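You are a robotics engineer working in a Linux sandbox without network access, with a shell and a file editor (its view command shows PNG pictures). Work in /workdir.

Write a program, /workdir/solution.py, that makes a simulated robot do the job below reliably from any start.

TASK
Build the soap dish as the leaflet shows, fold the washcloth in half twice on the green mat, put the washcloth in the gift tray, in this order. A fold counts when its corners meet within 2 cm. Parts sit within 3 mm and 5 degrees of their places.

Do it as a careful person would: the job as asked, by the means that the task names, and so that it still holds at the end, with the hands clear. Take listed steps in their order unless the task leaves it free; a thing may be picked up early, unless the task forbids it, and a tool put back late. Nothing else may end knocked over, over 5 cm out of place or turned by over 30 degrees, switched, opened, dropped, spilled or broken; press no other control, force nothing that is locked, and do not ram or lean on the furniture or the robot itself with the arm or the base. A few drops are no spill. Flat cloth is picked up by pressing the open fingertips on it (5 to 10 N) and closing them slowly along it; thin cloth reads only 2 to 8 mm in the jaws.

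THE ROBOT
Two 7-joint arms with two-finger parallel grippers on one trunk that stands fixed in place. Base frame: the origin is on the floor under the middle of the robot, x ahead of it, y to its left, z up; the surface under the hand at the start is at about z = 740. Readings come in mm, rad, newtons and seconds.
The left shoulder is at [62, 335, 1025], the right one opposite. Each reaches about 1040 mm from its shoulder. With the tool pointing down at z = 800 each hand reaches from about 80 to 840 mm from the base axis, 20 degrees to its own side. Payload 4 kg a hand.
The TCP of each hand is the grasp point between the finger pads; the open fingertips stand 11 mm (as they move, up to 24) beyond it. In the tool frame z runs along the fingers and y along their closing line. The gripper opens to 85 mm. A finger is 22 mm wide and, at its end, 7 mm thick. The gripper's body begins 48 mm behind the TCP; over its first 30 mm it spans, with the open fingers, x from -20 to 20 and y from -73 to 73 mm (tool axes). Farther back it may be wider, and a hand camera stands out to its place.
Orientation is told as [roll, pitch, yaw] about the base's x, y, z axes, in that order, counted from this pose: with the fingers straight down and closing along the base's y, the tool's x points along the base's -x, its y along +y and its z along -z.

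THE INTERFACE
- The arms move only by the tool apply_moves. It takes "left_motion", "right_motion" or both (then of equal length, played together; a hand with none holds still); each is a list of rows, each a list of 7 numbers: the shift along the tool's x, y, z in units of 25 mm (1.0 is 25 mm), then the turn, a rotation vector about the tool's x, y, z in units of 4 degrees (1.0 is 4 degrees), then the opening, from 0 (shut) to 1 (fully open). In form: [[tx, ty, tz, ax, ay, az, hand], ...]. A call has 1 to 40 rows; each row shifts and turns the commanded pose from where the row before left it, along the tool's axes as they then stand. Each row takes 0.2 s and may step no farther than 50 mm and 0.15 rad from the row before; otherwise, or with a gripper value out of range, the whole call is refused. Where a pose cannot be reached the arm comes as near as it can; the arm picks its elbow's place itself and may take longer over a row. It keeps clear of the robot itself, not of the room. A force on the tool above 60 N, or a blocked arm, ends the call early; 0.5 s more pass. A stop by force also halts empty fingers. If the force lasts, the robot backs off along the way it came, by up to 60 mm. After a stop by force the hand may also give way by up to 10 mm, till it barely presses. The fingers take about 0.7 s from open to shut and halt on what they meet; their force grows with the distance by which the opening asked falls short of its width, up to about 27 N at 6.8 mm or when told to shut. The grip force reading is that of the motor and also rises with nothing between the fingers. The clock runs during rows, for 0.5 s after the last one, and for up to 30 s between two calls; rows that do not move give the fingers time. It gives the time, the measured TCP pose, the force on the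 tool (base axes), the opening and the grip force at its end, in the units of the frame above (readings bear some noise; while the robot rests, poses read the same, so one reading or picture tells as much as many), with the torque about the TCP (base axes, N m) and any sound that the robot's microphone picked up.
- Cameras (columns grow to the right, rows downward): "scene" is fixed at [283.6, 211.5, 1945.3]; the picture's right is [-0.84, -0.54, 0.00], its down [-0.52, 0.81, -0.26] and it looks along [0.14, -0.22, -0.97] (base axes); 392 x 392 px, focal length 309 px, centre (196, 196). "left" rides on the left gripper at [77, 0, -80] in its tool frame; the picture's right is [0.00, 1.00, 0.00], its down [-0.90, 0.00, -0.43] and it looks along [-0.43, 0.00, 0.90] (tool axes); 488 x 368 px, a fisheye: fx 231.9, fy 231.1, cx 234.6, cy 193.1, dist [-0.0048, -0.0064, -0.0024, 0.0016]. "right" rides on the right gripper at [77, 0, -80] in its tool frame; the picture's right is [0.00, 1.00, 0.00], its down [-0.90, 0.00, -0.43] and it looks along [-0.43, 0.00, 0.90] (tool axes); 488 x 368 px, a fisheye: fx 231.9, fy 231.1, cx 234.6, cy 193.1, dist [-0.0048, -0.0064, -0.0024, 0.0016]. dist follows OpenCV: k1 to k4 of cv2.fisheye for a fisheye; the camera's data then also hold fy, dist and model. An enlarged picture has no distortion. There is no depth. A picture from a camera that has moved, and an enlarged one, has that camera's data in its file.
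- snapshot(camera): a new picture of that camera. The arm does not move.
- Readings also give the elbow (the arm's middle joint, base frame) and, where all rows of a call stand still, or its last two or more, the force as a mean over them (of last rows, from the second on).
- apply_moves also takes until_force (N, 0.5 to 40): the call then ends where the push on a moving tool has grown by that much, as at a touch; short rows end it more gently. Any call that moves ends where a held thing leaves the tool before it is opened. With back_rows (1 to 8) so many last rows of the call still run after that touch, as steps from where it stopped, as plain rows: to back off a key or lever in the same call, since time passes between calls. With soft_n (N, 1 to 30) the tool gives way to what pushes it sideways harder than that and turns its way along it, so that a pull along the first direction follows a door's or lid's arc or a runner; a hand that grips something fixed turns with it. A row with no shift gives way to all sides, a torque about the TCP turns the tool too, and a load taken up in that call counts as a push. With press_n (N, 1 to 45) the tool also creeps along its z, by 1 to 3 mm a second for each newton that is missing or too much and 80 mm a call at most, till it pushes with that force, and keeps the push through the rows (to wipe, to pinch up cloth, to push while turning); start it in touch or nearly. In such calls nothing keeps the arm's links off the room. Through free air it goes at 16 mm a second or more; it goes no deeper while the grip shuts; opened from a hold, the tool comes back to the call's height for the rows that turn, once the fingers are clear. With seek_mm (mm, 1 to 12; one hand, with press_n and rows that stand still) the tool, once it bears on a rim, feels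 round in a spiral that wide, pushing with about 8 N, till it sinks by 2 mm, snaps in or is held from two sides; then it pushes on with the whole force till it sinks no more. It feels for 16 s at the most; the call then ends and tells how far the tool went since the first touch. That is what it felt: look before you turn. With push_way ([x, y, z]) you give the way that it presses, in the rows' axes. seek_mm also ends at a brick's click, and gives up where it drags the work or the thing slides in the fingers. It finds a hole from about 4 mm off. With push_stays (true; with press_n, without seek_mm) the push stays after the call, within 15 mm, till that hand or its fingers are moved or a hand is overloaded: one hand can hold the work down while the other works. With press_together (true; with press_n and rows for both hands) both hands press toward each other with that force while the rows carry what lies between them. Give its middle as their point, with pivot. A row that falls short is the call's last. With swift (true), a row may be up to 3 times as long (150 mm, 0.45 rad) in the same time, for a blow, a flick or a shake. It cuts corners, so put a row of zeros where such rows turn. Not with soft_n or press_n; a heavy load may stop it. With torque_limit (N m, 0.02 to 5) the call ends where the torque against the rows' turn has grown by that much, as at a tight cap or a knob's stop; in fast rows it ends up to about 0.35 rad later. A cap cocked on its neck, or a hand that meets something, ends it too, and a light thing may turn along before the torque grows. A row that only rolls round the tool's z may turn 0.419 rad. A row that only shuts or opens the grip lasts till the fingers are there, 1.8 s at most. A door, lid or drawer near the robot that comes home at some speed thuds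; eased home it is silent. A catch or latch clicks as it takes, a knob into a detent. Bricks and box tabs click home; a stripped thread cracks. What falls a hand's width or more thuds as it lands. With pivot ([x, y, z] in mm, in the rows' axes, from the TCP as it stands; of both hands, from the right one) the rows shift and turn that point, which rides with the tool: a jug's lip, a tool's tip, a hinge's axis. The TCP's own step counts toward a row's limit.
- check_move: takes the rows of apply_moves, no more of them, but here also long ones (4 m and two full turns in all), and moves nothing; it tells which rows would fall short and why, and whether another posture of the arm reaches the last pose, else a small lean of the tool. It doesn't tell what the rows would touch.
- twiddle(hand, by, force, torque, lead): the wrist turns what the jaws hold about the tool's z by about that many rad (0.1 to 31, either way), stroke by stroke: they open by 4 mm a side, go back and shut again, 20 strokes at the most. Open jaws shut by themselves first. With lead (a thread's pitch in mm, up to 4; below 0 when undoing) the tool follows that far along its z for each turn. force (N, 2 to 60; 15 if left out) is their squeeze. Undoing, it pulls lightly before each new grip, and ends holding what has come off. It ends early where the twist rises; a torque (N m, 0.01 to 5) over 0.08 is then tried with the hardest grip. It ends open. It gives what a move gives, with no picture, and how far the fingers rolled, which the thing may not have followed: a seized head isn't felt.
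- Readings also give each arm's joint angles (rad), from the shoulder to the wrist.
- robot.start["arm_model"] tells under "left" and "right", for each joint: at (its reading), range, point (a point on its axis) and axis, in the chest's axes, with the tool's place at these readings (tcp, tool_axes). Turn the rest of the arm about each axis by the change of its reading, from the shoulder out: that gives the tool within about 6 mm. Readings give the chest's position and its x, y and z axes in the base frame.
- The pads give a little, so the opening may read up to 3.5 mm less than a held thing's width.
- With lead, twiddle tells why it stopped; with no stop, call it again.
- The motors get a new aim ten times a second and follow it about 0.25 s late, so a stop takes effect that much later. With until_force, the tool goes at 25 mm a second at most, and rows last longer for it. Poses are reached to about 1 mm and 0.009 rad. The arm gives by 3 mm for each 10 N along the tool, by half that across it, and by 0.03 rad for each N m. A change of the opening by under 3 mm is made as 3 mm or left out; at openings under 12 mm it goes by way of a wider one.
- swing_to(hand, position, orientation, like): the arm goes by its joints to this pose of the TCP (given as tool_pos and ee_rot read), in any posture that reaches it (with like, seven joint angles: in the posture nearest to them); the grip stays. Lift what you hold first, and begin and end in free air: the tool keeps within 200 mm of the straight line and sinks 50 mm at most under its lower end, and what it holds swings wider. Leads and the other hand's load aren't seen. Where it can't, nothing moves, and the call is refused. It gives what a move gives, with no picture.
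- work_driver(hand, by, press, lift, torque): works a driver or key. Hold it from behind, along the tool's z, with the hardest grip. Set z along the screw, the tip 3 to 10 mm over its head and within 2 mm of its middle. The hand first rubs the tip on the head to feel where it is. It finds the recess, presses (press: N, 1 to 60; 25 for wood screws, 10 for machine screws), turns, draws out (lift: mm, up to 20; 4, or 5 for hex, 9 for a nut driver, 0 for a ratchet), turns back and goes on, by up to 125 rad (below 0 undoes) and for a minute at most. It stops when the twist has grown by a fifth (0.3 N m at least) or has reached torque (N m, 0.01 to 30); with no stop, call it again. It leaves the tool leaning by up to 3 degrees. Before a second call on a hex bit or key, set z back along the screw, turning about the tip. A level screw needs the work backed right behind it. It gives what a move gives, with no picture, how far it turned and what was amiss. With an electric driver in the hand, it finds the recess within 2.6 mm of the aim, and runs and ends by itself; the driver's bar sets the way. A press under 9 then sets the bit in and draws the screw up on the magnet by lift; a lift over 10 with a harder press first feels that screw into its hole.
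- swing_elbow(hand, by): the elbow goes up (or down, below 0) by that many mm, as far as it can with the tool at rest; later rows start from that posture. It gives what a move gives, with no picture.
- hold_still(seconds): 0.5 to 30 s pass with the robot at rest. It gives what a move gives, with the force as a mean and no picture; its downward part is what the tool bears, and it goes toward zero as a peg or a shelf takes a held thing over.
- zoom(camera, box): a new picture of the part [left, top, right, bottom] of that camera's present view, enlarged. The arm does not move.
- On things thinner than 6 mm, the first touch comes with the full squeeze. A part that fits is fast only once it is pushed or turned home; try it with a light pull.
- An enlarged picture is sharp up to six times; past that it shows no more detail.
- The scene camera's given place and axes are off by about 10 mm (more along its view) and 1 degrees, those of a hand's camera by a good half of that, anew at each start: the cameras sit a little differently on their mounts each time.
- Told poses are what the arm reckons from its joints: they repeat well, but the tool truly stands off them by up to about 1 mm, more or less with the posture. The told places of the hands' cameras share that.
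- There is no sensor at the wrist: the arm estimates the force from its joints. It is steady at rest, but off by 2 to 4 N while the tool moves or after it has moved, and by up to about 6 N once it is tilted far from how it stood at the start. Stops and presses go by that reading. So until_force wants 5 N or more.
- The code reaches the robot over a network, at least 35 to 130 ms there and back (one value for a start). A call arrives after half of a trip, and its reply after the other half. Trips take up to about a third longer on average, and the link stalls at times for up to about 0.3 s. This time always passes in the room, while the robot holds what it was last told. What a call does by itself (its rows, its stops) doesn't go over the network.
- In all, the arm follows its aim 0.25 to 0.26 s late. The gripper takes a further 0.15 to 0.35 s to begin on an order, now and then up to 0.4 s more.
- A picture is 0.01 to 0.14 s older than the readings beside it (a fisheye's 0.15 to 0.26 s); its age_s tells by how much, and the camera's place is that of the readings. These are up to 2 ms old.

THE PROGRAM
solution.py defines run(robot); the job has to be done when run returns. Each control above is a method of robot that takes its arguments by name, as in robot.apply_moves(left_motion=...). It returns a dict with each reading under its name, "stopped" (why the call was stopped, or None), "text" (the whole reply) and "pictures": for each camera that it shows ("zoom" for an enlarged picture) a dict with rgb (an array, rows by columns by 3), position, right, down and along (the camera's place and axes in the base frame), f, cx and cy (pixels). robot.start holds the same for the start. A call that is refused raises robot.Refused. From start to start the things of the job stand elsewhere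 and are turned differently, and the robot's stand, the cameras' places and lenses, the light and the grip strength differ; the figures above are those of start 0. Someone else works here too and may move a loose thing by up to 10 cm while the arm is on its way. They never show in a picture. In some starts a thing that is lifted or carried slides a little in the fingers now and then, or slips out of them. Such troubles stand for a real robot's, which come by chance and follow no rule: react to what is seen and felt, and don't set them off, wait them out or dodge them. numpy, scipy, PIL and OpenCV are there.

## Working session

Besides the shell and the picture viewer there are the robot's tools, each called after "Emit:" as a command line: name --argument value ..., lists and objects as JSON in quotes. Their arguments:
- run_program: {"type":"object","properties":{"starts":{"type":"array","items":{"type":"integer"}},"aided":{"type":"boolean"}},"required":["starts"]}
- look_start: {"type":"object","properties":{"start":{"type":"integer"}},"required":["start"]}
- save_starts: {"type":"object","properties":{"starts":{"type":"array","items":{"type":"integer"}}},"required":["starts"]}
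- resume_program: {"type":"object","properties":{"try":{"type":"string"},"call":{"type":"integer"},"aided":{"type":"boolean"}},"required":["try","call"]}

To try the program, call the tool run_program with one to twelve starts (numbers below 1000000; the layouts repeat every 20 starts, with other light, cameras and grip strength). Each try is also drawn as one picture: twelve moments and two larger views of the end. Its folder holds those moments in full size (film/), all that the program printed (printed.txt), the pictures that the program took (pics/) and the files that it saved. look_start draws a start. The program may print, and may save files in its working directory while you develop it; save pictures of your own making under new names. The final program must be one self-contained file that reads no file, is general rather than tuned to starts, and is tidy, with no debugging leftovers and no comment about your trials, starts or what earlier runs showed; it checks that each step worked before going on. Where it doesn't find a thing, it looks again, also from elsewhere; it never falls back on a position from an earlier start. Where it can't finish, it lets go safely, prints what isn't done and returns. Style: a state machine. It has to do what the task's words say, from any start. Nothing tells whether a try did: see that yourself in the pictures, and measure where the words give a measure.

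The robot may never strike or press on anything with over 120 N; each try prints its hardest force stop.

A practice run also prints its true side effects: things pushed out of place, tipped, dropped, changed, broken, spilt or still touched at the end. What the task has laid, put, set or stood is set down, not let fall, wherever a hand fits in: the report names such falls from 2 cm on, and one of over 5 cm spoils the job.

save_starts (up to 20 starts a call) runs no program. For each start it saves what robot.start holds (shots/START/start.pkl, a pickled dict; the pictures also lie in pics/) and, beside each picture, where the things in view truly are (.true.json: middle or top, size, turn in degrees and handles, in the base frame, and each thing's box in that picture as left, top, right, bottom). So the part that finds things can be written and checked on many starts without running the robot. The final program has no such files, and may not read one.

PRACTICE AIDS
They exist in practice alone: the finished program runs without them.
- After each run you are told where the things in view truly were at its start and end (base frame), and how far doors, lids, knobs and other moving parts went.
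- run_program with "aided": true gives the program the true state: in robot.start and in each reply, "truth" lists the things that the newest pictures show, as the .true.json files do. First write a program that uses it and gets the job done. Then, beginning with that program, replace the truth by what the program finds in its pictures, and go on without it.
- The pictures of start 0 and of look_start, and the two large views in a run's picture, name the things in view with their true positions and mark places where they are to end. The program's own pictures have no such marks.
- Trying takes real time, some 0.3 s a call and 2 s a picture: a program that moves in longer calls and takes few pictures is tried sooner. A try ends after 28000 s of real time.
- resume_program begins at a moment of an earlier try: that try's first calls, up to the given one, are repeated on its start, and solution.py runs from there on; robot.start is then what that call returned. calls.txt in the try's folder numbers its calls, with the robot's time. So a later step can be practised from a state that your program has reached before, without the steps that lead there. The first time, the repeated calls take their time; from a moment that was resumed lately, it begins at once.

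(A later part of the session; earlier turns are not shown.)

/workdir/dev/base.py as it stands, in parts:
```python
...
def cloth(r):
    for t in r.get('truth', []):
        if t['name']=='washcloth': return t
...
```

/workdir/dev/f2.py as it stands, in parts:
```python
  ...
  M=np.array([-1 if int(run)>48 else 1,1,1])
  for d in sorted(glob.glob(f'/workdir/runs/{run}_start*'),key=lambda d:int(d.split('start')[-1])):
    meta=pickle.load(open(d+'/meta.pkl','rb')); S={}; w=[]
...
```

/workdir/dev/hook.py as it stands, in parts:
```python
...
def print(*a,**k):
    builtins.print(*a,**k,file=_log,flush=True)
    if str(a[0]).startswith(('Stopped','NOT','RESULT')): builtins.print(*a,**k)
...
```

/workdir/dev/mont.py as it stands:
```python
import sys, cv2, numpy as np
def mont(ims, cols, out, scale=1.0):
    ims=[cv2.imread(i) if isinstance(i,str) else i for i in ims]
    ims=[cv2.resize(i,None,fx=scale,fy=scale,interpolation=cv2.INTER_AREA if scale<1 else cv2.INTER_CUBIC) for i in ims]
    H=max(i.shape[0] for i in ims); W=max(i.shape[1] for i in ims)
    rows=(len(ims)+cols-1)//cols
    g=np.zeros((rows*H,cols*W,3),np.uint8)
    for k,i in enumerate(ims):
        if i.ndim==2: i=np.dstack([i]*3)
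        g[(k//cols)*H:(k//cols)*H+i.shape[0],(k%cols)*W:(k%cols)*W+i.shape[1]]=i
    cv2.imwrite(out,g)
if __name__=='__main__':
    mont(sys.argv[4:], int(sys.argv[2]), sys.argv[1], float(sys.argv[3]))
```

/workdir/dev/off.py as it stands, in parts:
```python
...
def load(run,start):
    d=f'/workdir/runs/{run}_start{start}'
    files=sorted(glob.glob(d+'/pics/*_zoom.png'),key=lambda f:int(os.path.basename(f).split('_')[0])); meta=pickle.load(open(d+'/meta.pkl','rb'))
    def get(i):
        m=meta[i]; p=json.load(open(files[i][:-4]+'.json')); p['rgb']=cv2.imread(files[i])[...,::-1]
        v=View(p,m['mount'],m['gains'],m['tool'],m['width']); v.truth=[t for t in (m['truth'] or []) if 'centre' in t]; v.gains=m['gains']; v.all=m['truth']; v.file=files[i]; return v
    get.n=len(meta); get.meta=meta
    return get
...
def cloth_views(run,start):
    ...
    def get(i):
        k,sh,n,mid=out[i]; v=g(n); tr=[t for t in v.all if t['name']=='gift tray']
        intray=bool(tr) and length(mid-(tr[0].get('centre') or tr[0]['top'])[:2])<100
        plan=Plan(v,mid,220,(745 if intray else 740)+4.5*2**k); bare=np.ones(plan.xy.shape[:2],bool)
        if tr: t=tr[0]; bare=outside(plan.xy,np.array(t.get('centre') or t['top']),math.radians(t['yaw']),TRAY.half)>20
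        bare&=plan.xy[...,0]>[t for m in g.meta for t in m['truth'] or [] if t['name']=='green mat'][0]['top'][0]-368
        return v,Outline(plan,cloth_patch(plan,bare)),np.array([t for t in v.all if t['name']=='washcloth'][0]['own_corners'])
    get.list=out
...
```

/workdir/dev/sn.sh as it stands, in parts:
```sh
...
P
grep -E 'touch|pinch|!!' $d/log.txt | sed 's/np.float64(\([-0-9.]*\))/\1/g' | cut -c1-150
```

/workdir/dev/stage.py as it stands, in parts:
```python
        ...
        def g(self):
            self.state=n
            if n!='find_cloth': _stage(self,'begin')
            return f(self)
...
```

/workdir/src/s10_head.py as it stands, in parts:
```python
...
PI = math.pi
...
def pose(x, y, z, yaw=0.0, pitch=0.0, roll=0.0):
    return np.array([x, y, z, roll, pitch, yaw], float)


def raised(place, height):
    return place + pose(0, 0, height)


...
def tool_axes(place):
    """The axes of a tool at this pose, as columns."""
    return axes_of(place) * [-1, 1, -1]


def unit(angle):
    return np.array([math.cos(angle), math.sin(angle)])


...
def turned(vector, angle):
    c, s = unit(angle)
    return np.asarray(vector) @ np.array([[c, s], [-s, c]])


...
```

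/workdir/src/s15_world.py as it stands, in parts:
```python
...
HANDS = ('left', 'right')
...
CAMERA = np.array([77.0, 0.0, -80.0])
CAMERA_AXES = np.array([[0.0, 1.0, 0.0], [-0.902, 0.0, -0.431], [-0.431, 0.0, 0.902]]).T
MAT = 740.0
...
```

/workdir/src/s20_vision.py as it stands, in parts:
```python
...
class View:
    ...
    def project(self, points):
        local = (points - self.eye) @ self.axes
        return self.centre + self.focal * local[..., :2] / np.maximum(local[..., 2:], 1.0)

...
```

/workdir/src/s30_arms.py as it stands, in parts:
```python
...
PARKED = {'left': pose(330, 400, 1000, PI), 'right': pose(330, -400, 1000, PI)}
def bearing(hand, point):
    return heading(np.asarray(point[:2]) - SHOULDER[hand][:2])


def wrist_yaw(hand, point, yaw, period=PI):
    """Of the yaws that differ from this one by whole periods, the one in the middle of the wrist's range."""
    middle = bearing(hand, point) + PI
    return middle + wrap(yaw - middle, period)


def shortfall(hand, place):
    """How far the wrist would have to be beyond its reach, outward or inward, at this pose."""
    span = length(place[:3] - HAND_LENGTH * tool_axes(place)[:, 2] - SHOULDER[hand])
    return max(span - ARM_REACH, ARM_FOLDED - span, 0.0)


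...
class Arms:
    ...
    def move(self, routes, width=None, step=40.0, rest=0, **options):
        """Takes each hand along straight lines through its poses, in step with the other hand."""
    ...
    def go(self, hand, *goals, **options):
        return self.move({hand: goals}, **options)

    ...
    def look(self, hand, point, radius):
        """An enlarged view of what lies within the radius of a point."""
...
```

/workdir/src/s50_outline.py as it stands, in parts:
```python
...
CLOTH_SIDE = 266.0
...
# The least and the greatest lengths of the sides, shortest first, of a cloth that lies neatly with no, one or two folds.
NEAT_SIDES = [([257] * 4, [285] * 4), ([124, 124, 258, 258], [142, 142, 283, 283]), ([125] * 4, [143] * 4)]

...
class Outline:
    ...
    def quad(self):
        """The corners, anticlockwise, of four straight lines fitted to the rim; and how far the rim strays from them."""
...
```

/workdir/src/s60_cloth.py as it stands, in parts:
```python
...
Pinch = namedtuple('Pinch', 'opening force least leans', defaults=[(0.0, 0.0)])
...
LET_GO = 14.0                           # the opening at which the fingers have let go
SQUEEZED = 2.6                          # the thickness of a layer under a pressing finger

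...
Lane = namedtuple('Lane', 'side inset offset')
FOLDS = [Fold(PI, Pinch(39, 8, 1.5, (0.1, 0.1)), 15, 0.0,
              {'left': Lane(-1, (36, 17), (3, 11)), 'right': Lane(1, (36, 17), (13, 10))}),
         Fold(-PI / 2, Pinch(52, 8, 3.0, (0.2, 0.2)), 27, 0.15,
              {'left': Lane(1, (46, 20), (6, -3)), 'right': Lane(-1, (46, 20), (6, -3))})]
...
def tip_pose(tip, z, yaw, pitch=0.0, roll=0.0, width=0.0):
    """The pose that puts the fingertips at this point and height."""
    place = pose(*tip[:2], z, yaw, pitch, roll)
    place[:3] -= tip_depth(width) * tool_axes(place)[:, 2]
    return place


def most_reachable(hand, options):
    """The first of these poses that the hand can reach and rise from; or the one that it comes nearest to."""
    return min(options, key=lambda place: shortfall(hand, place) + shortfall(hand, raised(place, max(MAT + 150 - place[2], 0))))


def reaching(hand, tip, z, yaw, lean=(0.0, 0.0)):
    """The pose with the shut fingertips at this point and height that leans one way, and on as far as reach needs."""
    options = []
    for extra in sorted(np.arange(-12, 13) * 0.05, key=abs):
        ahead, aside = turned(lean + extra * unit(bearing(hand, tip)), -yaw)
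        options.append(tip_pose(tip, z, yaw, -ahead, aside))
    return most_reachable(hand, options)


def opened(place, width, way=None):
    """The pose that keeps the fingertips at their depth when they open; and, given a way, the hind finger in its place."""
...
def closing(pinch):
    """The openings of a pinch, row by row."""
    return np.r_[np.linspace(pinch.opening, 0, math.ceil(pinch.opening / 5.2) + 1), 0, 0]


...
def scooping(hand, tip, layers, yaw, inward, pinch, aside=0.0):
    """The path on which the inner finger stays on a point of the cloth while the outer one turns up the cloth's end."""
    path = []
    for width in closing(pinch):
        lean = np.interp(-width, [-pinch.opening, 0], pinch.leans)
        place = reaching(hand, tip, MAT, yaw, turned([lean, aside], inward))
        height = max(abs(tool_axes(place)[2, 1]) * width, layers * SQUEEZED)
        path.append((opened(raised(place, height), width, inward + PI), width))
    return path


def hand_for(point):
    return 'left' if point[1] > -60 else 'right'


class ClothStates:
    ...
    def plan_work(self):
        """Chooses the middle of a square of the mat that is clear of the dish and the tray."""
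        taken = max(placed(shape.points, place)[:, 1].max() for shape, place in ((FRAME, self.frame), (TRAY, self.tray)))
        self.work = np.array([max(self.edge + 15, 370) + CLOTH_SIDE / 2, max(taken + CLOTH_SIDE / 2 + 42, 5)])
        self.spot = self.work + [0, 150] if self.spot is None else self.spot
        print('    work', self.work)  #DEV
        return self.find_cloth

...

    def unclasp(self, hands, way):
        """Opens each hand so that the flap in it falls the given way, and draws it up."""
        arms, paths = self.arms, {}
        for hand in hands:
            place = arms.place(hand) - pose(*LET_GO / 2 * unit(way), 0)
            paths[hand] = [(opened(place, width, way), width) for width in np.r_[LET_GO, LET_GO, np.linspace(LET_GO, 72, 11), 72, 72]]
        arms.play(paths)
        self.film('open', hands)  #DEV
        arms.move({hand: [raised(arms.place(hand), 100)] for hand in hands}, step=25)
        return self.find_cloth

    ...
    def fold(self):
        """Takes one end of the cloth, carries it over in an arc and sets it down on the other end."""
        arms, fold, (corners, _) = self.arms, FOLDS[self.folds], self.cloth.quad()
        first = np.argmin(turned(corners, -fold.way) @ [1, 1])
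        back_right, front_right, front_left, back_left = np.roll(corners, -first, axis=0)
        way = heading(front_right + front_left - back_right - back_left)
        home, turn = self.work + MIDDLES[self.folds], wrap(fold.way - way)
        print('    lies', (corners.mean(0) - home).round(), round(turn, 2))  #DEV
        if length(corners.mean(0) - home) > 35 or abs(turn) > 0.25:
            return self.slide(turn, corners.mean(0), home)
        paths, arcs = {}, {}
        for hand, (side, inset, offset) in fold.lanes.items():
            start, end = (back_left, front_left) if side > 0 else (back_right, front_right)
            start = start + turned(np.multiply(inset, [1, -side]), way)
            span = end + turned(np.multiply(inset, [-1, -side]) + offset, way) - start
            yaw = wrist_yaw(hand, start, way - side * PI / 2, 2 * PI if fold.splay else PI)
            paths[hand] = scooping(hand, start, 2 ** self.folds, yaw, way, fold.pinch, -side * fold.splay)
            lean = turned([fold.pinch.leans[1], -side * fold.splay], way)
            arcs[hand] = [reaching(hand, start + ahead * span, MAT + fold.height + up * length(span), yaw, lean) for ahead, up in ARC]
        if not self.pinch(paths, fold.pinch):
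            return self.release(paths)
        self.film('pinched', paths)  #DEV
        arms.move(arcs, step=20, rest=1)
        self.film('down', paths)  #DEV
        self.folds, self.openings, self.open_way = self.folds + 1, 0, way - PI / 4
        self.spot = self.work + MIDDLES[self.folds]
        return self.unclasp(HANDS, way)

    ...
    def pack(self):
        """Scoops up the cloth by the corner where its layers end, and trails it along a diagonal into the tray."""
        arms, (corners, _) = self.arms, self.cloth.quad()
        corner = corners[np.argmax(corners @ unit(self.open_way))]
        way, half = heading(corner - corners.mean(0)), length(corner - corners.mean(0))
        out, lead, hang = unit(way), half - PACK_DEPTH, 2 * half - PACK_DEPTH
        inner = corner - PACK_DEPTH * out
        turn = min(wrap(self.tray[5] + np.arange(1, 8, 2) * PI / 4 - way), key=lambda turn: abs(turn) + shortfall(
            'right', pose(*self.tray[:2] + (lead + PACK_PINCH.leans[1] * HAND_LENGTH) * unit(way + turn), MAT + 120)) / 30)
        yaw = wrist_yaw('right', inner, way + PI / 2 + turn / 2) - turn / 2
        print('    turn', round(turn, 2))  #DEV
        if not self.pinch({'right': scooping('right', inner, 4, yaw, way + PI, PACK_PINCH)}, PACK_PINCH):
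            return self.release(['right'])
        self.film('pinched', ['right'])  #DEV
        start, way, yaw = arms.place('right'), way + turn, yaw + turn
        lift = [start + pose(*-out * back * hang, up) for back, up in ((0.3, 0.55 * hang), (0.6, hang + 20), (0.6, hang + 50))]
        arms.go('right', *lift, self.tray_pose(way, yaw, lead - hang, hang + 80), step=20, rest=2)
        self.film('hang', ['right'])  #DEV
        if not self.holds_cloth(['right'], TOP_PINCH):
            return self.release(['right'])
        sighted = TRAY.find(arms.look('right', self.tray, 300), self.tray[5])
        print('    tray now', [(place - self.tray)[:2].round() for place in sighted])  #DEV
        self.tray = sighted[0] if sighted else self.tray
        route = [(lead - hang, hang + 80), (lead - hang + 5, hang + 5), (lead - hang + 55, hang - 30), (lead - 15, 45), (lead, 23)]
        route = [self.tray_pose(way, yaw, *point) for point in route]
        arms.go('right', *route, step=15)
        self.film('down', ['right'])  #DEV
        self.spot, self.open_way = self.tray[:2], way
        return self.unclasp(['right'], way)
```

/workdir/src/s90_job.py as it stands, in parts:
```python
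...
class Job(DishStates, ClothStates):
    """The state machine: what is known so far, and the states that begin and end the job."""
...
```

```bash
cd /workdir; cat src/s40_dish.py; cat dev/e5.py
```

```text
# ---------------------------------------------------------------- the soap dish

CARRY = 776.0                   # a part's underside clears the tray's rim and the other parts
RIM = FRAME.top - POCKET_FLOOR  # how deep the pockets are
HOVER = 38.0                    # how far over a grasp the hand stops to look

# A grip turns the hand by turn against the part, shuts from opening to size and reaches bite below the
# part's top; along and across set it off from the part's middle. Each list has its best grip first.
Grip = namedtuple('Grip', 'turn size opening bite along across lean', defaults=(0, 0, 0))
GRIPS = {
    SLAT: [Grip(0, 12, 22, 7), Grip(0, 12, 17, 7), Grip(0, 12, 17, 7, 14), Grip(0, 12, 17, 7, -14),
           Grip(PI / 2, 67, 75, 7)],
    TOPPLED_SLAT: [Grip(PI / 2, 67, 77, 6, lean=-0.5), Grip(PI / 2, 67, 77, 3, lean=0.8)],
    SOAP: [Grip(0, 52, 66, 16), Grip(0, 52, 59, 12), Grip(PI / 2, 78, 85, 14)],
}
ASKEW_GRIPS = [Grip(0, 14, 30, 7), Grip(PI / 2, 67, 85, 7), Grip(0, 14, 30, 7, 16), Grip(0, 14, 30, 7, -16)]
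PAIR_GRIPS = [Grip(PI / 2, 67, 85, 7, across=side * 10) for side in (1, -1)]

# A lump is what shows of a slat that lies askew, or of two that touch.
Lump = namedtuple('Lump', 'place width')


def grip_spot(place, grip, height=0.0):
    return placed(np.array([grip.along, grip.across, height]), place)


def grasp_pose(part, grip):
    """The right tool's pose for this grip, leaning if it has to reach."""
    tips = grip_spot(part.place, grip, part.shape.top - grip.bite)
    depth = tip_depth(grip.size)
    grasp = pose(*tips[:2], tips[2] + depth, wrist_yaw('right', tips, part.place[5] + grip.turn), grip.lean)
    if not grip.lean:
        grasp = within_reach('right', grasp)
    grasp[:3] = tips - depth * tool_axes(grasp)[:, 2]
    return grasp


def tool_for(tool, part, goal):
    """The right tool's pose that brings a part which it holds to the goal, or to the goal turned end for end."""
    moved = follow(tool, part, goal)
    return follow(tool, part, goal + pose(0, 0, 0, wrist_yaw('right', moved, moved[5]) - moved[5]))


def outside(points, centre, yaw, half):
    """How far points lie outside an upright box of these half sizes; below zero if they are within it."""
    return (abs(turned(points[..., :2] - centre[:2], -yaw)) - half).max(-1)


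def outside_fingers(points, place, grip):
    return outside(points, grip_spot(place, grip), place[5] + grip.turn, [11, grip.opening / 2 + 12])


class DishStates:
    """The states that build the dish, all with the right hand. Each returns the next state."""

    def scan(self, spots, height):
        """Views from over these spots, one after the other."""
        for spot in spots:
            place = within_reach('right', lookout([max(spot[0], 350), spot[1]], height, PI))
            if shortfall('right', place) < 10:
                self.arms.travel('right', place, width=FULL_WIDTH, rest=2)
                yield self.arms.look('right', [*spot, MAT], 1.1 * height)

    def look_down(self, thing, yaw):
        """A close view from over a thing, with the seated slats blanked out of it."""
        yaw = wrist_yaw('right', thing, yaw)
        self.arms.travel('right', within_reach('right', lookout(thing, 170, yaw, 0.0)), width=FULL_WIDTH, rest=2)
        return self.arms.look('right', [*thing[:2], MAT + 20], 115).without(self.seated_slats())

    def locate(self, shape, near):
        """Finds the frame or the tray on the mat, looking first where it was last seen."""
        spots = ([] if near is None else [near[:2]]) + [(x, y) for x in (560, 400, 700) for y in (-280, -80, -450)]
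        for view in self.scan(spots, 340 if shape is TRAY else 280):
            for place in shape.find(view, 0.0 if near is None else near[5]):
                return place
        raise Trouble('the tray was not found' if shape is TRAY else 'the frame was not found')

    def view_frame(self):
        """Measures the frame from above, searching for it if it has been moved."""
        for _ in range(3):
            view = self.look_down(self.frame, self.frame[5] + PI / 2)
            frame, grade = FRAME.fit(view, self.frame, LYING, 6.0)
            print('    frame', (frame - self.frame)[[0, 1, 2]].round(1), 'grade %.2f' % grade)  #DEV
            if grade > GOOD_GRADE:
                self.frame = frame
                return view
            self.frame = self.locate(FRAME, self.frame)
        raise Trouble('the frame could not be measured')

    def seated_slats(self):
        return [Part(SLAT, seat(self.frame, pocket)) for pocket in POCKETS if pocket not in self.empty]

    def is_seated(self, view, pocket):
        goal = seat(self.frame, pocket)
        slat, grade = SEATED_SLAT.fit(view, goal, LYING, 2.5, partly=True)
        print('    seated?', pocket, ((slat - goal)[:3] @ axes_of(goal)).round(1), (slat - goal)[5].round(3), '%.2f' % grade)  #DEV
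        return grade > 0.5 and length(slat[:2] - goal[:2]) < 2.2 and abs(slat[5] - goal[5]) < 0.05

    def inspect_dish(self):
        """Looks at the dish and goes on with whatever it lacks."""
        self.arms.relax()
        view = self.view_frame()
        if self.just_set is SLAT:
            self.just_set = None
            if self.is_seated(view, self.empty[0]):
                self.empty.pop(0)
        if self.empty:
            self.lump = self.nearest_lump(view.without(self.seated_slats()), self.frame, 150)
            in_way = self.lump and outside(self.lump.place, self.frame, self.frame[5], FRAME.half) < 28
            return self.grab_lump if in_way else self.find_parts
        return self.inspect_soap

    def inspect_soap(self):
        view, goal = self.arms.look('right', raised(self.frame, 40), 100), soap_seat(self.frame)
        soap, grade = SOAP.fit(view, goal, LYING, 10.0)
        print('    soap', (soap - goal).round(2), grade)  #DEV
        if grade < GOOD_GRADE:
            self.done.discard('dish')
            return self.find_parts
        miss = length(soap[:2] - goal[:2])
        tolerance = 2.6 if 'dish' in self.done or self.visits.get('set_soap', 0) > 2 else 1.8
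        if miss < tolerance and abs(wrap(soap[5] - goal[5], PI)) < 0.06:
            self.done.add('dish')
            return None if 'tray' in self.done else self.plan_work
        if self.just_set is SOAP and miss < 4:
            self.soap_aim[:2] -= 0.7 * (soap - goal)[:2]
        self.done.discard('dish')
        self.parts = [Part(SOAP, soap)]
        return self.pick_part

    def over_tray(self, points, margin=0.0):
        return outside(points, self.tray, self.tray[5], TRAY.half) < margin

    def in_stock_area(self, points):
        """Which points lie on the mat, short of the leaflet with its pictures of parts."""
        return (points[..., 0] > self.edge + 2) & (points[..., 0] < self.edge + 500)

    def nearest_lump(self, view, centre, half):
        """The slat-sized patch of wood that lies nearest a centre, or None."""
        plan = Plan(view, centre, half, MAT + 20)
        wood = is_pale(plan.rgb) & (is_tan(plan.rgb) | ~self.over_tray(plan.xy, 25))
        wood &= self.in_stock_area(view.on_level(plan.pixels.reshape(-1, 2), MAT)).reshape(wood.shape)
        wood = plan.grown(plan.grown(wood, -3), 3)
        joined = wood | plan.grown(wood, 12) & np.isnan(plan.rgb[..., 0])
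        joined = wood | plan.grown(plan.grown(joined, -5), 5)
        lumps = []
        for patch in plan.patches(joined):
            middle, yaw, long, wide = tight_box(plan.xy[patch])
            whole = plan.seen[plan.grown(patch, 2)].all()
            print('    patch', middle.round(), round(yaw, 2), round(long), round(wide)) if long > 20 else 0  #DEV
            if whole and 35 < long < 100 and 8 < wide < 60 and all(length(middle - ghost) > 15 for ghost in self.ghosts):
                lumps.append(Lump(pose(*middle, MAT + 20, yaw), wide))
        return min(lumps, key=lambda lump: length(lump.place[:2] - centre[:2]), default=None)

    def loose_parts(self, view):
        """The soap and the slats that a view shows to lie free."""
        view, parts = view.without(self.seated_slats() if self.empty else []), []
        for shapes in ([SOAP], [SLAT, TOPPLED_SLAT]):
            for guess in shapes[0].candidates(view, view.eye, 230, MAT + 3 + shapes[0].top):
                part, grade = best_fit(view, shapes, guess)
                taken = [other.place[:2] for other in parts] + self.ghosts
                new = all(length(part.place[:2] - other) > 10 for other in taken)
                if grade > GOOD_GRADE and new and self.in_stock_area(part.place):
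                    parts.append(part)
        return parts

    def wanted(self):
        return [part for part in self.parts if (part.shape is SOAP) != bool(self.empty)]

    def find_parts(self):
        """Looks for the next part in the tray, then by the frame, then farther round them."""
        middle = (self.tray[:2] + self.frame[:2]) / 2
        around = [middle + offset for offset in ([0, 0], [0, 200], [0, -200], [230, 0], [-120, 170], [-120, -170])]
        for number, view in enumerate(self.scan([self.tray[:2], self.frame[:2] + [40, 0]] + around, 250)):
            self.parts = self.loose_parts(view)
            if number == 0:
                tray, grade = TRAY.fit(view, self.tray, LYING, 8.0)
                print('    tray', (tray - self.tray)[:2].round(1), 'grade %.2f' % grade, len(self.parts))  #DEV
                self.tray = tray if grade > GOOD_GRADE else self.locate(TRAY, self.tray)
                self.stock = self.parts
            if self.wanted():
                return self.pick_part
            self.lump = self.empty and self.nearest_lump(view.without(self.seated_slats()), view.eye, 170)
            if self.lump:
                return self.grab_lump
        if self.ghosts:
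            self.ghosts = []
            return self.inspect_dish
        raise Trouble('a slat was not found' if self.empty else 'the soap was not found')

    def obstacles(self, but):
        """Points on the edges of the tray, the dish and the loose parts, but for a part at one place."""
        loose = [part for part in self.stock + self.parts if length(part.place[:2] - but[:2]) > 10]
        things = [Part(TRAY, self.tray), Part(FRAME, self.frame)] + self.seated_slats() + loose
        return np.concatenate([placed(shape.points, place) for shape, place in things])

    def failures(self, place, grip):
        return sum(grip == old and length(place[:2] - spot[:2]) < 15 for spot, old in self.failed_grips)

    def merit(self, part, grip):
        """Rates a grip by the room for its fingers, the arm's reach, its rank and how often it has failed."""
        grasp, points = grasp_pose(part, grip), self.obstacles(part.place)
        points = points[points[:, 2] > min(part.place[2] + part.shape.top - grip.bite - 3, MAT + 20)]
        room = outside_fingers(points, part.place, grip).min()
        reach = max(shortfall('right', raised(grasp, height)) for height in (0, HOVER))
        rank = GRIPS[part.shape].index(grip)
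        return min(room, 2) - reach - 3 * abs(grasp[4] - grip.lean) - 0.7 * rank - 8 * self.failures(part.place, grip)

    def close_look(self, rough, grip):
        """Hovers over a part and gives it as it truly lies; None for a part that is gone or a slat that lies askew."""
        self.arms.travel('right', raised(grasp_pose(rough, grip), HOVER), width=max(grip.opening, 30), rest=2)
        view = self.arms.look('right', rough.place, 65)
        (shape, place), grade = best_fit(view, [SOAP] if rough.shape is SOAP else [SLAT, TOPPLED_SLAT], rough.place)
        print('    close', '%.2f' % grade, place.round(2), shape.top, tuple(np.round(grip, 1).tolist()))  #DEV
        floor = TRAY_FLOOR if self.over_tray(place) else MAT
        if shape is SOAP and length(place[:2] - self.frame[:2]) < 20:
            floor = soap_seat(self.frame)[2] - SOAP.top
        if grade > 0.7 and abs(place[2] - shape.top - floor) < 5 and abs(place[4]) < 0.08:
            return Part(shape, shape.fit(view, pose(*place[:2], floor + shape.top, place[5]), LYING, 3.0)[0])
        return Part(shape, place) if shape is SOAP and grade > GOOD_GRADE else None

    def pick_part(self):
        """Takes whichever wanted part gives the best grip."""
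        rough, grip = max(((part, grip) for part in self.wanted() for grip in GRIPS[part.shape]),
                          key=lambda choice: self.merit(*choice))
        part = self.close_look(rough, grip)
        if part and part.shape is not rough.shape and not self.failures(part.place, grip):
            self.failed_grips.append((part.place, grip))
            self.parts = [part]
            return self.pick_part
        if part and part.shape is rough.shape and self.take(part, grip):
            if part.shape is TOPPLED_SLAT or abs(self.holding - grip.size) > 2.5:
                return self.put_aside
            return self.set_soap if part.shape is SOAP else self.set_slat
        self.failed_grips.append((rough.place, grip))
        if rough.shape is not SOAP and (part is None or len(self.failed_grips) > 2):
            self.lump = Lump(rough.place, 0)
            return self.grab_lump
        return self.inspect_dish

    def grab_lump(self):
        """Takes a slat that lies askew or against another, reaching as low as what lies round it allows."""
        rough = self.lump.place
        lump = self.nearest_lump(self.look_down(rough, rough[5]), rough, 90)
        if lump is None or length(lump.place[:2] - rough[:2]) > 25:
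            self.ghosts.append(rough[:2])
            return self.find_parts
        points, floor = self.obstacles(lump.place), TRAY_FLOOR if self.over_tray(lump.place) else MAT
        levels = {grip: points[outside_fingers(points, lump.place, grip) < -2, 2].max(initial=floor + 2) + 1.5
                  for grip in (PAIR_GRIPS if lump.width > 25 else []) + ASKEW_GRIPS}
        grip = min(levels, key=lambda grip: levels[grip] + 30 * self.failures(lump.place, grip) + list(levels).index(grip))
        print('    lump', lump.place.round(2), round(lump.width), tuple(np.round(grip, 1).tolist()), levels[grip].round())  #DEV
        part = Part(SLAT, pose(*lump.place[:2], levels[grip] + grip.bite - SLAT.top, lump.place[5]))
        self.arms.travel('right', raised(grasp_pose(part, grip), HOVER), width=grip.opening)
        if self.take(part, grip):
            return self.put_aside
        self.failed_grips.append((lump.place, grip))
        return self.inspect_dish

    def take(self, part, grip):
        """Goes down round a part, shuts the fingers on it and lifts it. Tells whether they hold it."""
        arms, grasp, shut = self.arms, grasp_pose(part, grip), max(grip.size - 14, 0)
        arms.go('right', raised(grasp, 24), width=grip.opening, rest=1)
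        arms.go('right', grasp, step=3, until_force=7)
        landed = arms.place('right')[2] > grasp[2] + 0.6 * grip.bite
        if not landed:
            arms.grip('right', shut)
        print('    take', (arms.place('right')[2] - grasp[2]).round(1), arms.width('right'))  #DEV
        if landed or arms.width('right') < shut + 7:
            arms.grip('right', grip.opening)
            arms.go('right', raised(grasp, HOVER))
            return False
        self.held, self.held_by, self.holding = part, arms.place('right'), arms.width('right')
        self.just_set, self.misses = None, 0
        self.done.clear()
        arms.go('right', raised(self.held_by, max(CARRY + part.shape.top - part.place[2], 15)), step=15, rest=2)
        if self.still_holds():
            self.failed_grips = []
        return self.still_holds()

    def still_holds(self):
        if self.holding and self.arms.width('right') < self.arms.asked['right'] + 6:
            print('    LOST', self.arms.width('right'))  #DEV
            self.holding = None
        return self.holding is not None

    def let_go(self, gap, rise):
        """Opens the fingers by a gap and draws them straight up."""
        self.arms.grip('right', min(self.arms.width('right') + gap, FULL_WIDTH))
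        self.holding = None
        self.arms.go('right', raised(self.arms.place('right'), rise), step=15)

    def measure_held(self):
        """The held part's pose as the camera sees it, or None if that isn't plain to see."""
        shape, tool = self.held.shape, self.arms.place('right')
        expected = follow(self.held.place, self.held_by, tool)
        view = self.arms.look('right', expected, shape.boxes.max() + 18)
        place, grade = shape.fit(view, expected, GRIPPED, 4.0, partly=True)
        print('    held', ((place - expected)[:3] @ axes_of(expected)).round(1), '%.2f' % grade)  #DEV
        if grade < 0.75:
            slipped, slipped_grade = shape.fit(view, expected, SLIPPED, 14.0, partly=True)
            print('    slipped?', ((slipped - expected)[:3] @ axes_of(expected)).round(1), slipped[4].round(2), '%.2f' % slipped_grade)  #DEV
            if slipped_grade > grade + 0.2:
                place, grade = slipped, slipped_grade
        return place if grade > GOOD_GRADE else None

    def line_up(self, place_in):
        """Brings the held part over its place in the frame and measures both. Gives the tool's pose for
        setting it down, or None if the part is lost, sits badly in the fingers or the frame has been moved.
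        """
        arms, goal = self.arms, place_in(self.frame)
        over = raised(tool_for(self.held_by, self.held.place, goal), max(CARRY + self.held.shape.top - goal[2], 12))
        if shortfall('right', over) > 15:
            return None
        arms.travel('right', over, step=30, rest=2)
        held = self.measure_held() if self.still_holds() else None
        if held is None:
            return None
        view = arms.look('right', (2 * goal + self.frame) / 3, 95).without(self.seated_slats() + [(self.held.shape, held)])
        frame, grade = FRAME.fit(view, self.frame, KNOWN, 2.0, partly=True)
        print('    frame', (frame - self.frame)[[0, 1, 2]].round(1), 'grade %.2f' % grade)  #DEV
        return tool_for(arms.place('right'), held, place_in(frame)) if grade > 0.5 else None

    def set_slat(self):
        """Lowers the slat into the first empty pocket; if it meets the rim, lifts it and aims anew."""
        arms, pocket = self.arms, self.empty[0]
        goal = self.line_up(lambda frame: seat(frame, pocket))
        if goal is None:
            return self.put_aside
        print('    correction', (goal - arms.place('right')).round(2))  #DEV
        arms.go('right', raised(goal, 17), raised(goal, RIM + 3), step=10)
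        arms.go('right', raised(goal, -1.5), step=1.7, until_force=5)
        print('    short by', (arms.place('right') - goal).round(1)[:3])  #DEV
        if not self.still_holds():
            return self.put_aside
        if arms.place('right')[2] - goal[2] > 2.5:
            self.misses += 1
            arms.go('right', raised(goal, 20), step=10)
            return self.set_slat if self.misses < 3 else self.put_aside
        self.let_go(4, 30)
        self.just_set = SLAT
        return self.inspect_dish

    def set_soap(self):
        goal = self.line_up(lambda frame: soap_seat(frame) + self.soap_aim)
        if goal is None:
            return self.put_aside
        self.arms.go('right', raised(goal, 6), step=10)
        self.arms.go('right', raised(goal, -4), step=1.7, until_force=5)
        print('    short by', (self.arms.place('right') - goal).round(1)[:3])  #DEV
        self.let_go(12, 40)
        self.just_set = SOAP
        return self.inspect_dish

    def put_aside(self):
        """Sets the held part down where the tray has most room, to be taken anew; a toppled slat is stood up."""
        if self.still_holds():
            shape, place = self.held
            roll, height = 0.0, shape.top
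            if shape is TOPPLED_SLAT:
                roll, height = math.copysign(1.35, self.held_by[4] * math.sin(self.held_by[5] - place[5])), 10.5
            spots = [pose(*placed(np.array([x, y, TRAY_FLOOR - MAT + height]), self.tray), self.tray[5] + turn, 0, roll)
                     for x in range(-90, 91, 10) for y in range(-70, 71, 10) for turn in (0, PI / 2)]
            tools, points = [tool_for(self.held_by, place, spot) for spot in spots], self.obstacles(place)
            goal = tools[np.argmax([outside(points, spot, spot[5], shape.half + 18).min()
                                    - shortfall('right', raised(tool, HOVER)) for spot, tool in zip(spots, tools)])]
            print('    aside', goal.round(2))  #DEV
            self.arms.travel('right', raised(goal, CARRY + 10 - TRAY_FLOOR), step=30)
            self.arms.go('right', raised(goal, -10), step=3, until_force=6)
            self.let_go(12, HOVER)
            self.stock = self.stock + [Part(shape, follow(place, self.held_by, goal))]
        elif self.arms.place('right')[2] < CARRY + 30:
            self.arms.go('right', raised(self.arms.place('right'), 30))
        return self.inspect_dish
# deliberate mis-aims and drops
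class Test(Job):
    def set_slat(self):
        k=POCKETS.index(self.empty[0]); self.seen=getattr(self,'seen',set()); arms=self.arms
        if k in self.seen: return Job.set_slat(self)
        self.seen.add(k)
        goal=self.line_up(lambda frame: seat(frame, self.empty[0]))
        if goal is None: return self.put_aside
        sgn=1 if int(self.tray[0])%2 else -1
        off=[None,None,(0,0,0),(0,2.8,0),None,None][k]
        print('    TEST',k,off,sgn)
        if off is None:
            if k==0: arms.go('right',pose(*((self.frame[:2]+self.tray[:2])/2),goal[2]+28,goal[5]+0.5))
            else: arms.go('right',goal+pose(*turned([5,(12 if k!=5 else -30)*sgn],goal[5]),26,0.5*sgn))
            arms.grip('right',40); self.holding=None; arms.go('right',raised(arms.place('right'),30)); return self.inspect_dish
        goal=goal+pose(*turned(np.array(off[:2])*sgn,goal[5]),0,off[2]*sgn)
        arms.go('right', raised(goal, 17), raised(goal, RIM + 3), step=10)
        arms.go('right', raised(goal, -1.5), step=1.7, until_force=5)
        print('    short by', (arms.place('right') - goal).round(1)[:3])
        self.let_go(4,30); self.just_set=(k!=3)
        return self.inspect_dish
    def inspect_dish(self):
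        r=Job.inspect_dish(self)
        print('    TRUE',[(np.round((np.array(t['centre'])-self.frame[:3])@axes_of(self.frame)).astype(int).tolist(),t['tilt']) for t in self.arms.truth if t['name']=='wooden slat' and 'centre' in t and length(np.array(t['centre'][:2])-self.frame[:2])<110])
        return r
def run(robot):
    j=Test(robot); j.run()
    if not j.holding: _dish_result(j)
```

View /workdir/start0/pics/000_scene.png

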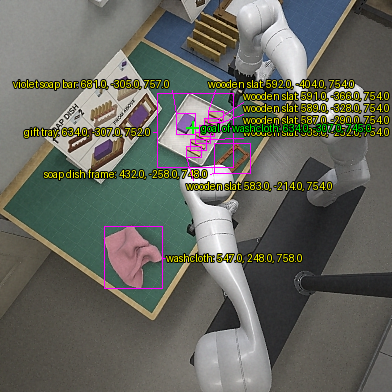

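```bash
cd /workdir; grep -h 'TRUE open.*spread' runs/038_start*/log.txt | cut -c1-130 | head -8; for s in 79 80 81 82 83 84; do [ -d runs/049_start$s ] && grep -h 'touch\|^fold\|^pack' runs/049_start$s/log.txt | sed 's/np.float64(\([-0-9.]*\))/\1/g' | tr -s ' \n' ' ' | cut -c1-330; echo; done; ls -d runs/049*; cat src/s27_shapes.py | sed -n 1,179p | grep -n 'TRAY\|FRAME' 
```

```text
    TRUE open 0.28 spread 40/39 [[1, -5, 9], [0, -13, 15], [-6, 26, 21], [6, -8, 3]]
    TRUE open 0.27 spread 27/16 [[-4, -2, 9], [-1, -7, 12], [0, 9, 28], [4, 1, 3]]
    TRUE open 0.31 spread 94/94 [[-10, -24, 8], [0, -29, 9], [1, -13, 24], [8, 65, 12]]
    TRUE open 0.27 spread 30/14 [[0, -4, 7], [-2, -8, 13], [-1, 6, 33], [3, 4, 3]]
    TRUE open 0.27 spread 28/18 [[-1, -4, 14], [-3, -8, 20], [1, 3, 36], [4, 9, 9]]
    TRUE open 0.26 spread 26/21 [[3, -10, 16], [-3, 2, 9], [1, -2, 3], [-1, 11, 26]]
    TRUE open 0.27 spread 24/18 [[0, -11, 22], [-2, 3, 15], [-2, 1, 9], [2, 7, 32]]
    TRUE open 0.27 spread 33/19 [[5, -4, 3], [-2, 10, 32], [0, -9, 19], [-3, 2, 10]]


 touch [(0.8, -0.4), (-0.6, 4.5)] fold 93.0 touch [(0.9, 2.2), (1.3, 0.7)] fold 119.1 touch [(2.8, 1.9), (3.1, -0.3)] pack 149.9 touch [(9.8, 0.8)] pack 179.9 touch [(1.1, 1.7)] pack 210.6 touch [(1.5, 3.2)] 

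 touch [(0.3, -2.2), (-0.6, 4.8)] fold 89.7 touch [(0.2, 2.4), (2.0, 0.0)] fold 116.9 touch [(2.7, 3.4), (2.7, -1.2)] pack 149.3 touch [(0.6, -0.1)] pack 180.2 touch [(1.3, 0.1)] pack 211.6 touch [(1.7, 0.8)] 

 touch [(-0.3, 2.4), (-0.7, 2.6)] fold 88.1 touch [(0.5, -0.3), (0.2, 1.9)] fold 115.4 touch [(2.6, 0.5), (2.1, -0.7)] pack 147.2 touch [(0.7, 1.0)] pack 177.6 touch [(1.2, 1.0)] pack 206.7 touch [(0.5, 2.0)] 

 touch [(0.8, 2.2), (-0.5, 1.3)] fold 90.2 touch [(0.5, -0.3), (2.1, 3.6)] fold 117.0 touch [(2.9, 0.6), (3.3, 1.5)] pack 148.4 touch [(1.6, 3.6)] pack 181.8 touch [(0.9, 1.4)] pack 215.0 touch [(0.9, 3.4)] 

runs/049_start81
runs/049_start82
runs/049_start83
runs/049_start84
runs/049_start85
runs/049_start86
runs/049_start87
runs/049_start88
runs/049_start89
runs/049_start90
runs/049_start96
runs/049_start99
146:TRAY_FLOOR = 745.0
147:FRAME = Shape(frame_boxes(), is_brown, is_green, is_part, 2.0, lowest=9.5)
148:TRAY = Shape([[[-134, -109, 0], [134, 109, 24]]], is_white, is_green, is_goods, 5.0, lowest=5)
```

```bash
cd /workdir; cp -r src src_bak_1450; python3 - <<'E'
import re
p='src/s60_cloth.py'; s=open(p).read()
def rep(a,b):
    global s
    assert s.count(a)==1,(s.count(a),a); s=s.replace(a,b)
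rep("""{'left': Lane(-1, (36, 17), (3, 11)), 'right': Lane(1, (36, 17), (13, 10))}""","""{'left': Lane(-1, (36, 17), (-5, 16)), 'right': Lane(1, (36, 17), (9, 15))}""")
rep('''    path = []
    for width in closing(pinch):
''','''    def strain(aside):
        return shortfall(hand, leaning(tip, MAT + 20, yaw, turned([pinch.leans[1], aside], inward)))

    path, aside = [], min(aside + np.array(sorted(np.arange(-8, 9) * 0.05, key=abs)), key=strain)
    for width in closing(pinch):
''')
rep('''def reaching(hand, tip, z, yaw, lean=(0.0, 0.0)):
    """The pose with the shut fingertips at this point and height that leans one way, and on as far as reach needs."""
    options = []
    for extra in sorted(np.arange(-12, 13) * 0.05, key=abs):
        ahead, aside = turned(lean + extra * unit(bearing(hand, tip)), -yaw)
        options.append(tip_pose(tip, z, yaw, -ahead, aside))
    return most_reachable(hand, options)
''','''def leaning(tip, z, yaw, lean):
    """The pose with the shut fingertips at this point and height, pointing off the plumb line by lean."""
    ahead, aside = turned(lean, -yaw)
    return tip_pose(tip, z, yaw, -ahead, aside)


def reaching(hand, tip, z, yaw, lean=(0.0, 0.0)):
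    """Like leaning, but it leans on as far as reach needs."""
    extras = sorted(np.arange(-12, 13) * 0.05, key=abs)
    return most_reachable(hand, [leaning(tip, z, yaw, lean + extra * unit(bearing(hand, tip))) for extra in extras])
''')
rep("""            lean = turned([fold.pinch.leans[1], -side * fold.splay], way)
""","""            lean = tool_axes(paths[hand][-1][0])[:2, 2]
""")
rep("max(self.edge + 15, 370) + CLOTH_SIDE / 2, max(taken + CLOTH_SIDE / 2 + 42, 5)","max(self.edge + 27, 375) + CLOTH_SIDE / 2, max(taken + CLOTH_SIDE / 2 + 66, 5)")
rep('''    def unclasp(self, hands, way):
        """Opens each hand so that the flap in it falls the given way, and draws it up."""
        arms, paths = self.arms, {}
        for hand in hands:
            place = arms.place(hand) - pose(*LET_GO / 2 * unit(way), 0)
            paths[hand] = [(opened(place, width, way), width) for width in np.r_[LET_GO, LET_GO, np.linspace(LET_GO, 72, 11), 72, 72]]
''','''    def unclasp(self, hands, way, opening):
        """Opens each hand so that the flap in it falls the given way, and draws it up."""
        arms, paths = self.arms, {}
        widths = np.r_[LET_GO, LET_GO, np.linspace(LET_GO, opening, 11), opening, opening]
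        for hand in hands:
            place = arms.place(hand) - pose(*LET_GO / 2 * unit(way), 0)
            dip = -tool_axes(place)[:2, 2] @ unit(way)
            paths[hand] = [(raised(opened(place, width, way), max(dip * width - FRONT_ROOM, 0)), width) for width in widths]
''')
rep("return self.unclasp(HANDS, way)","return self.unclasp(HANDS, way, 72)")
rep("return self.unclasp(['right'], way)","return self.unclasp(['right'], way, 84)")
rep("(lead - 15, 45), (lead, 23)]","(lead - 15, 45), (lead, 27)]")
rep("SQUEEZED = 2.6","FRONT_ROOM = 22.0                       # how far the front finger of a leaning hand may sink as it opens\nSQUEEZED = 2.6")
open(p,'w').write(s)
p='src/s50_outline.py'; s=open(p).read()
rep("([257] * 4, [285] * 4)","([261] * 4, [285] * 4)")
open(p,'w').write(s)
E
cat > dev/p2.py <<'E'
START=int(os.getcwd().split('start')[-1])
FV=[('A',Pinch(52,8,3.0,(0.2,0.2))),('B',Pinch(52,8,3.0,(0.13,0.38)))]
class Test(Job):
    cyc=0
    def inspect_dish(self): return self.plan_work if self.work is None else None
    def find_cloth(self):
        if self.arms.reading['t']>330 and self.folds==0: return None
        k=self.folds; nxt=Job.find_cloth(self)
        if k==0: return nxt
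        self.folds=k; q=self.cloth.quad()[0]; hand=hand_for(self.spot)
        if q is None: return None
        for way in ([3*PI/4,-3*PI/4] if k==1 else [self.open_way]):
            print('    corner',k); self.arms.look(hand,[*(q[np.argmax(q@unit(way))]-20*unit(way)),MAT+10*k],80)
        if k==1:
            name,pinch=FV[(START+self.cyc)%2]; FOLDS[1]=FOLDS[1]._replace(pinch=pinch); print('    variant',name)
            return self.fold
        # oblique views of the open corner
        c=q[np.argmax(q@unit(self.open_way))]
        for az in (PI,-PI/2):
            p=pose(*(c+75*unit(az)),MAT+150,wrist_yaw('right',c,az,2*PI),0.0); p[:3]-=tool_axes(p)@CAMERA
            self.arms.move({'left':[PARKED['left']],'right':[p]},width=85,rest=2)
            print('    corner',k); self.arms.look('right',[*(c-12*unit(self.open_way)),MAT+12],55)
        self.arms.go('right',raised(self.arms.place('right'),120))
        self.cyc+=1
        return self.shake_out if self.cyc<2 and self.arms.reading['t']<200 else None
def run(robot):
    j=Test(robot); j.run(j.get_ready)
E
python3 - <<'E'
import sys; sys.path.insert(0,'/workdir/dev')
from off import *
for az in (PI,-PI/2):
    c=np.array([400,-130.]); p=pose(*(c+75*unit(az)),MAT+150,wrist_yaw('right',c,az,2*PI),0.0); p[:3]-=tool_axes(p)@CAMERA
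    print(p, shortfall('right',p), p[:3]+tool_axes(p)@CAMERA, (tool_axes(p)@CAMERA_AXES)[:,2])
E
```

```text
[ 248.   -130.    810.      0.      0.      3.14] 0.0 [ 325. -130.  890.] [-0.43  0.   -0.9 ]
[ 400.   -282.    810.      0.      0.      4.71] 0.0 [ 400. -205.  890.] [-0.   -0.43 -0.9 ]
```

```bash
cd /workdir; cat > dev/cz.py <<'E'
from off import *
def corner_sets(runs):
    """yields dict(run,start,k,view (whole),zooms,C [c1..c4])"""
    for run in runs:
        M=np.array([-1 if int(run)>48 else 1,1])
        for d in sorted(glob.glob(f'/workdir/runs/{run}_start*'),key=lambda d:int(d.split('start')[-1])):
            start=int(d.split('start')[-1]); g=load(run,start); items=[]; want=False; idx=None
            for l in open(d+'/log.txt'):
                if '[view' in l:
                    last=int(l.split()[1][:-1])
                    if want: items[-1]['z'].append(last); want=False
                if l.startswith('    cloth '):
                    C=np.array([t for t in g.meta[last]['truth'] if t['name']=='washcloth'][0]['own_corners']); k=int(l.split()[1])
                    if k==0 and l.split()[2]=='0': idx=[np.argmax((C[:,:2]*M)@w) for w in ([1,-1],[-1,-1],[-1,1],[1,1])]
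                    items.append(dict(run=run,start=start,k=k,n=last,z=[],C=C[idx] if idx else C,g=g,mid=np.array([float(x) for x in l[l.index('[')+1:l.index(']')].split()]),seq=sum(x['k']==k for x in items)))
                if l.startswith('    corner'): want=True
            yield from (x for x in items if x['k'] and x['z'])
E
cat > /tmp/a.py <<'E'
import sys; sys.path.insert(0,'/workdir/dev')
from cz import *
ims=[]
for it in corner_sets(['049']):
    if it['k']==2 and it['seq']==0:
        v=it['g'](it['z'][0]); im=np.ascontiguousarray(v.rgb[...,::-1].clip(0,255).astype(np.uint8))
        for n,(u,col) in enumerate(zip(v.project(it['C']),[(255,0,0),(0,255,0),(0,255,255),(255,255,255)])): cv2.circle(im,tuple(int(x) for x in u),2,col,-1)
        c=v.project(it['C']).mean(0).astype(int); c=np.clip(c,130,358); ims.append(im[c[1]-130:c[1]+130,c[0]-130:c[0]+130])
cv2.imwrite('/workdir/v/a.png',np.vstack([np.hstack(ims[i:i+4]) for i in range(0,len(ims)//4*4,4)]))
E
python3 /tmp/a.py
```

```text
(no output)
```

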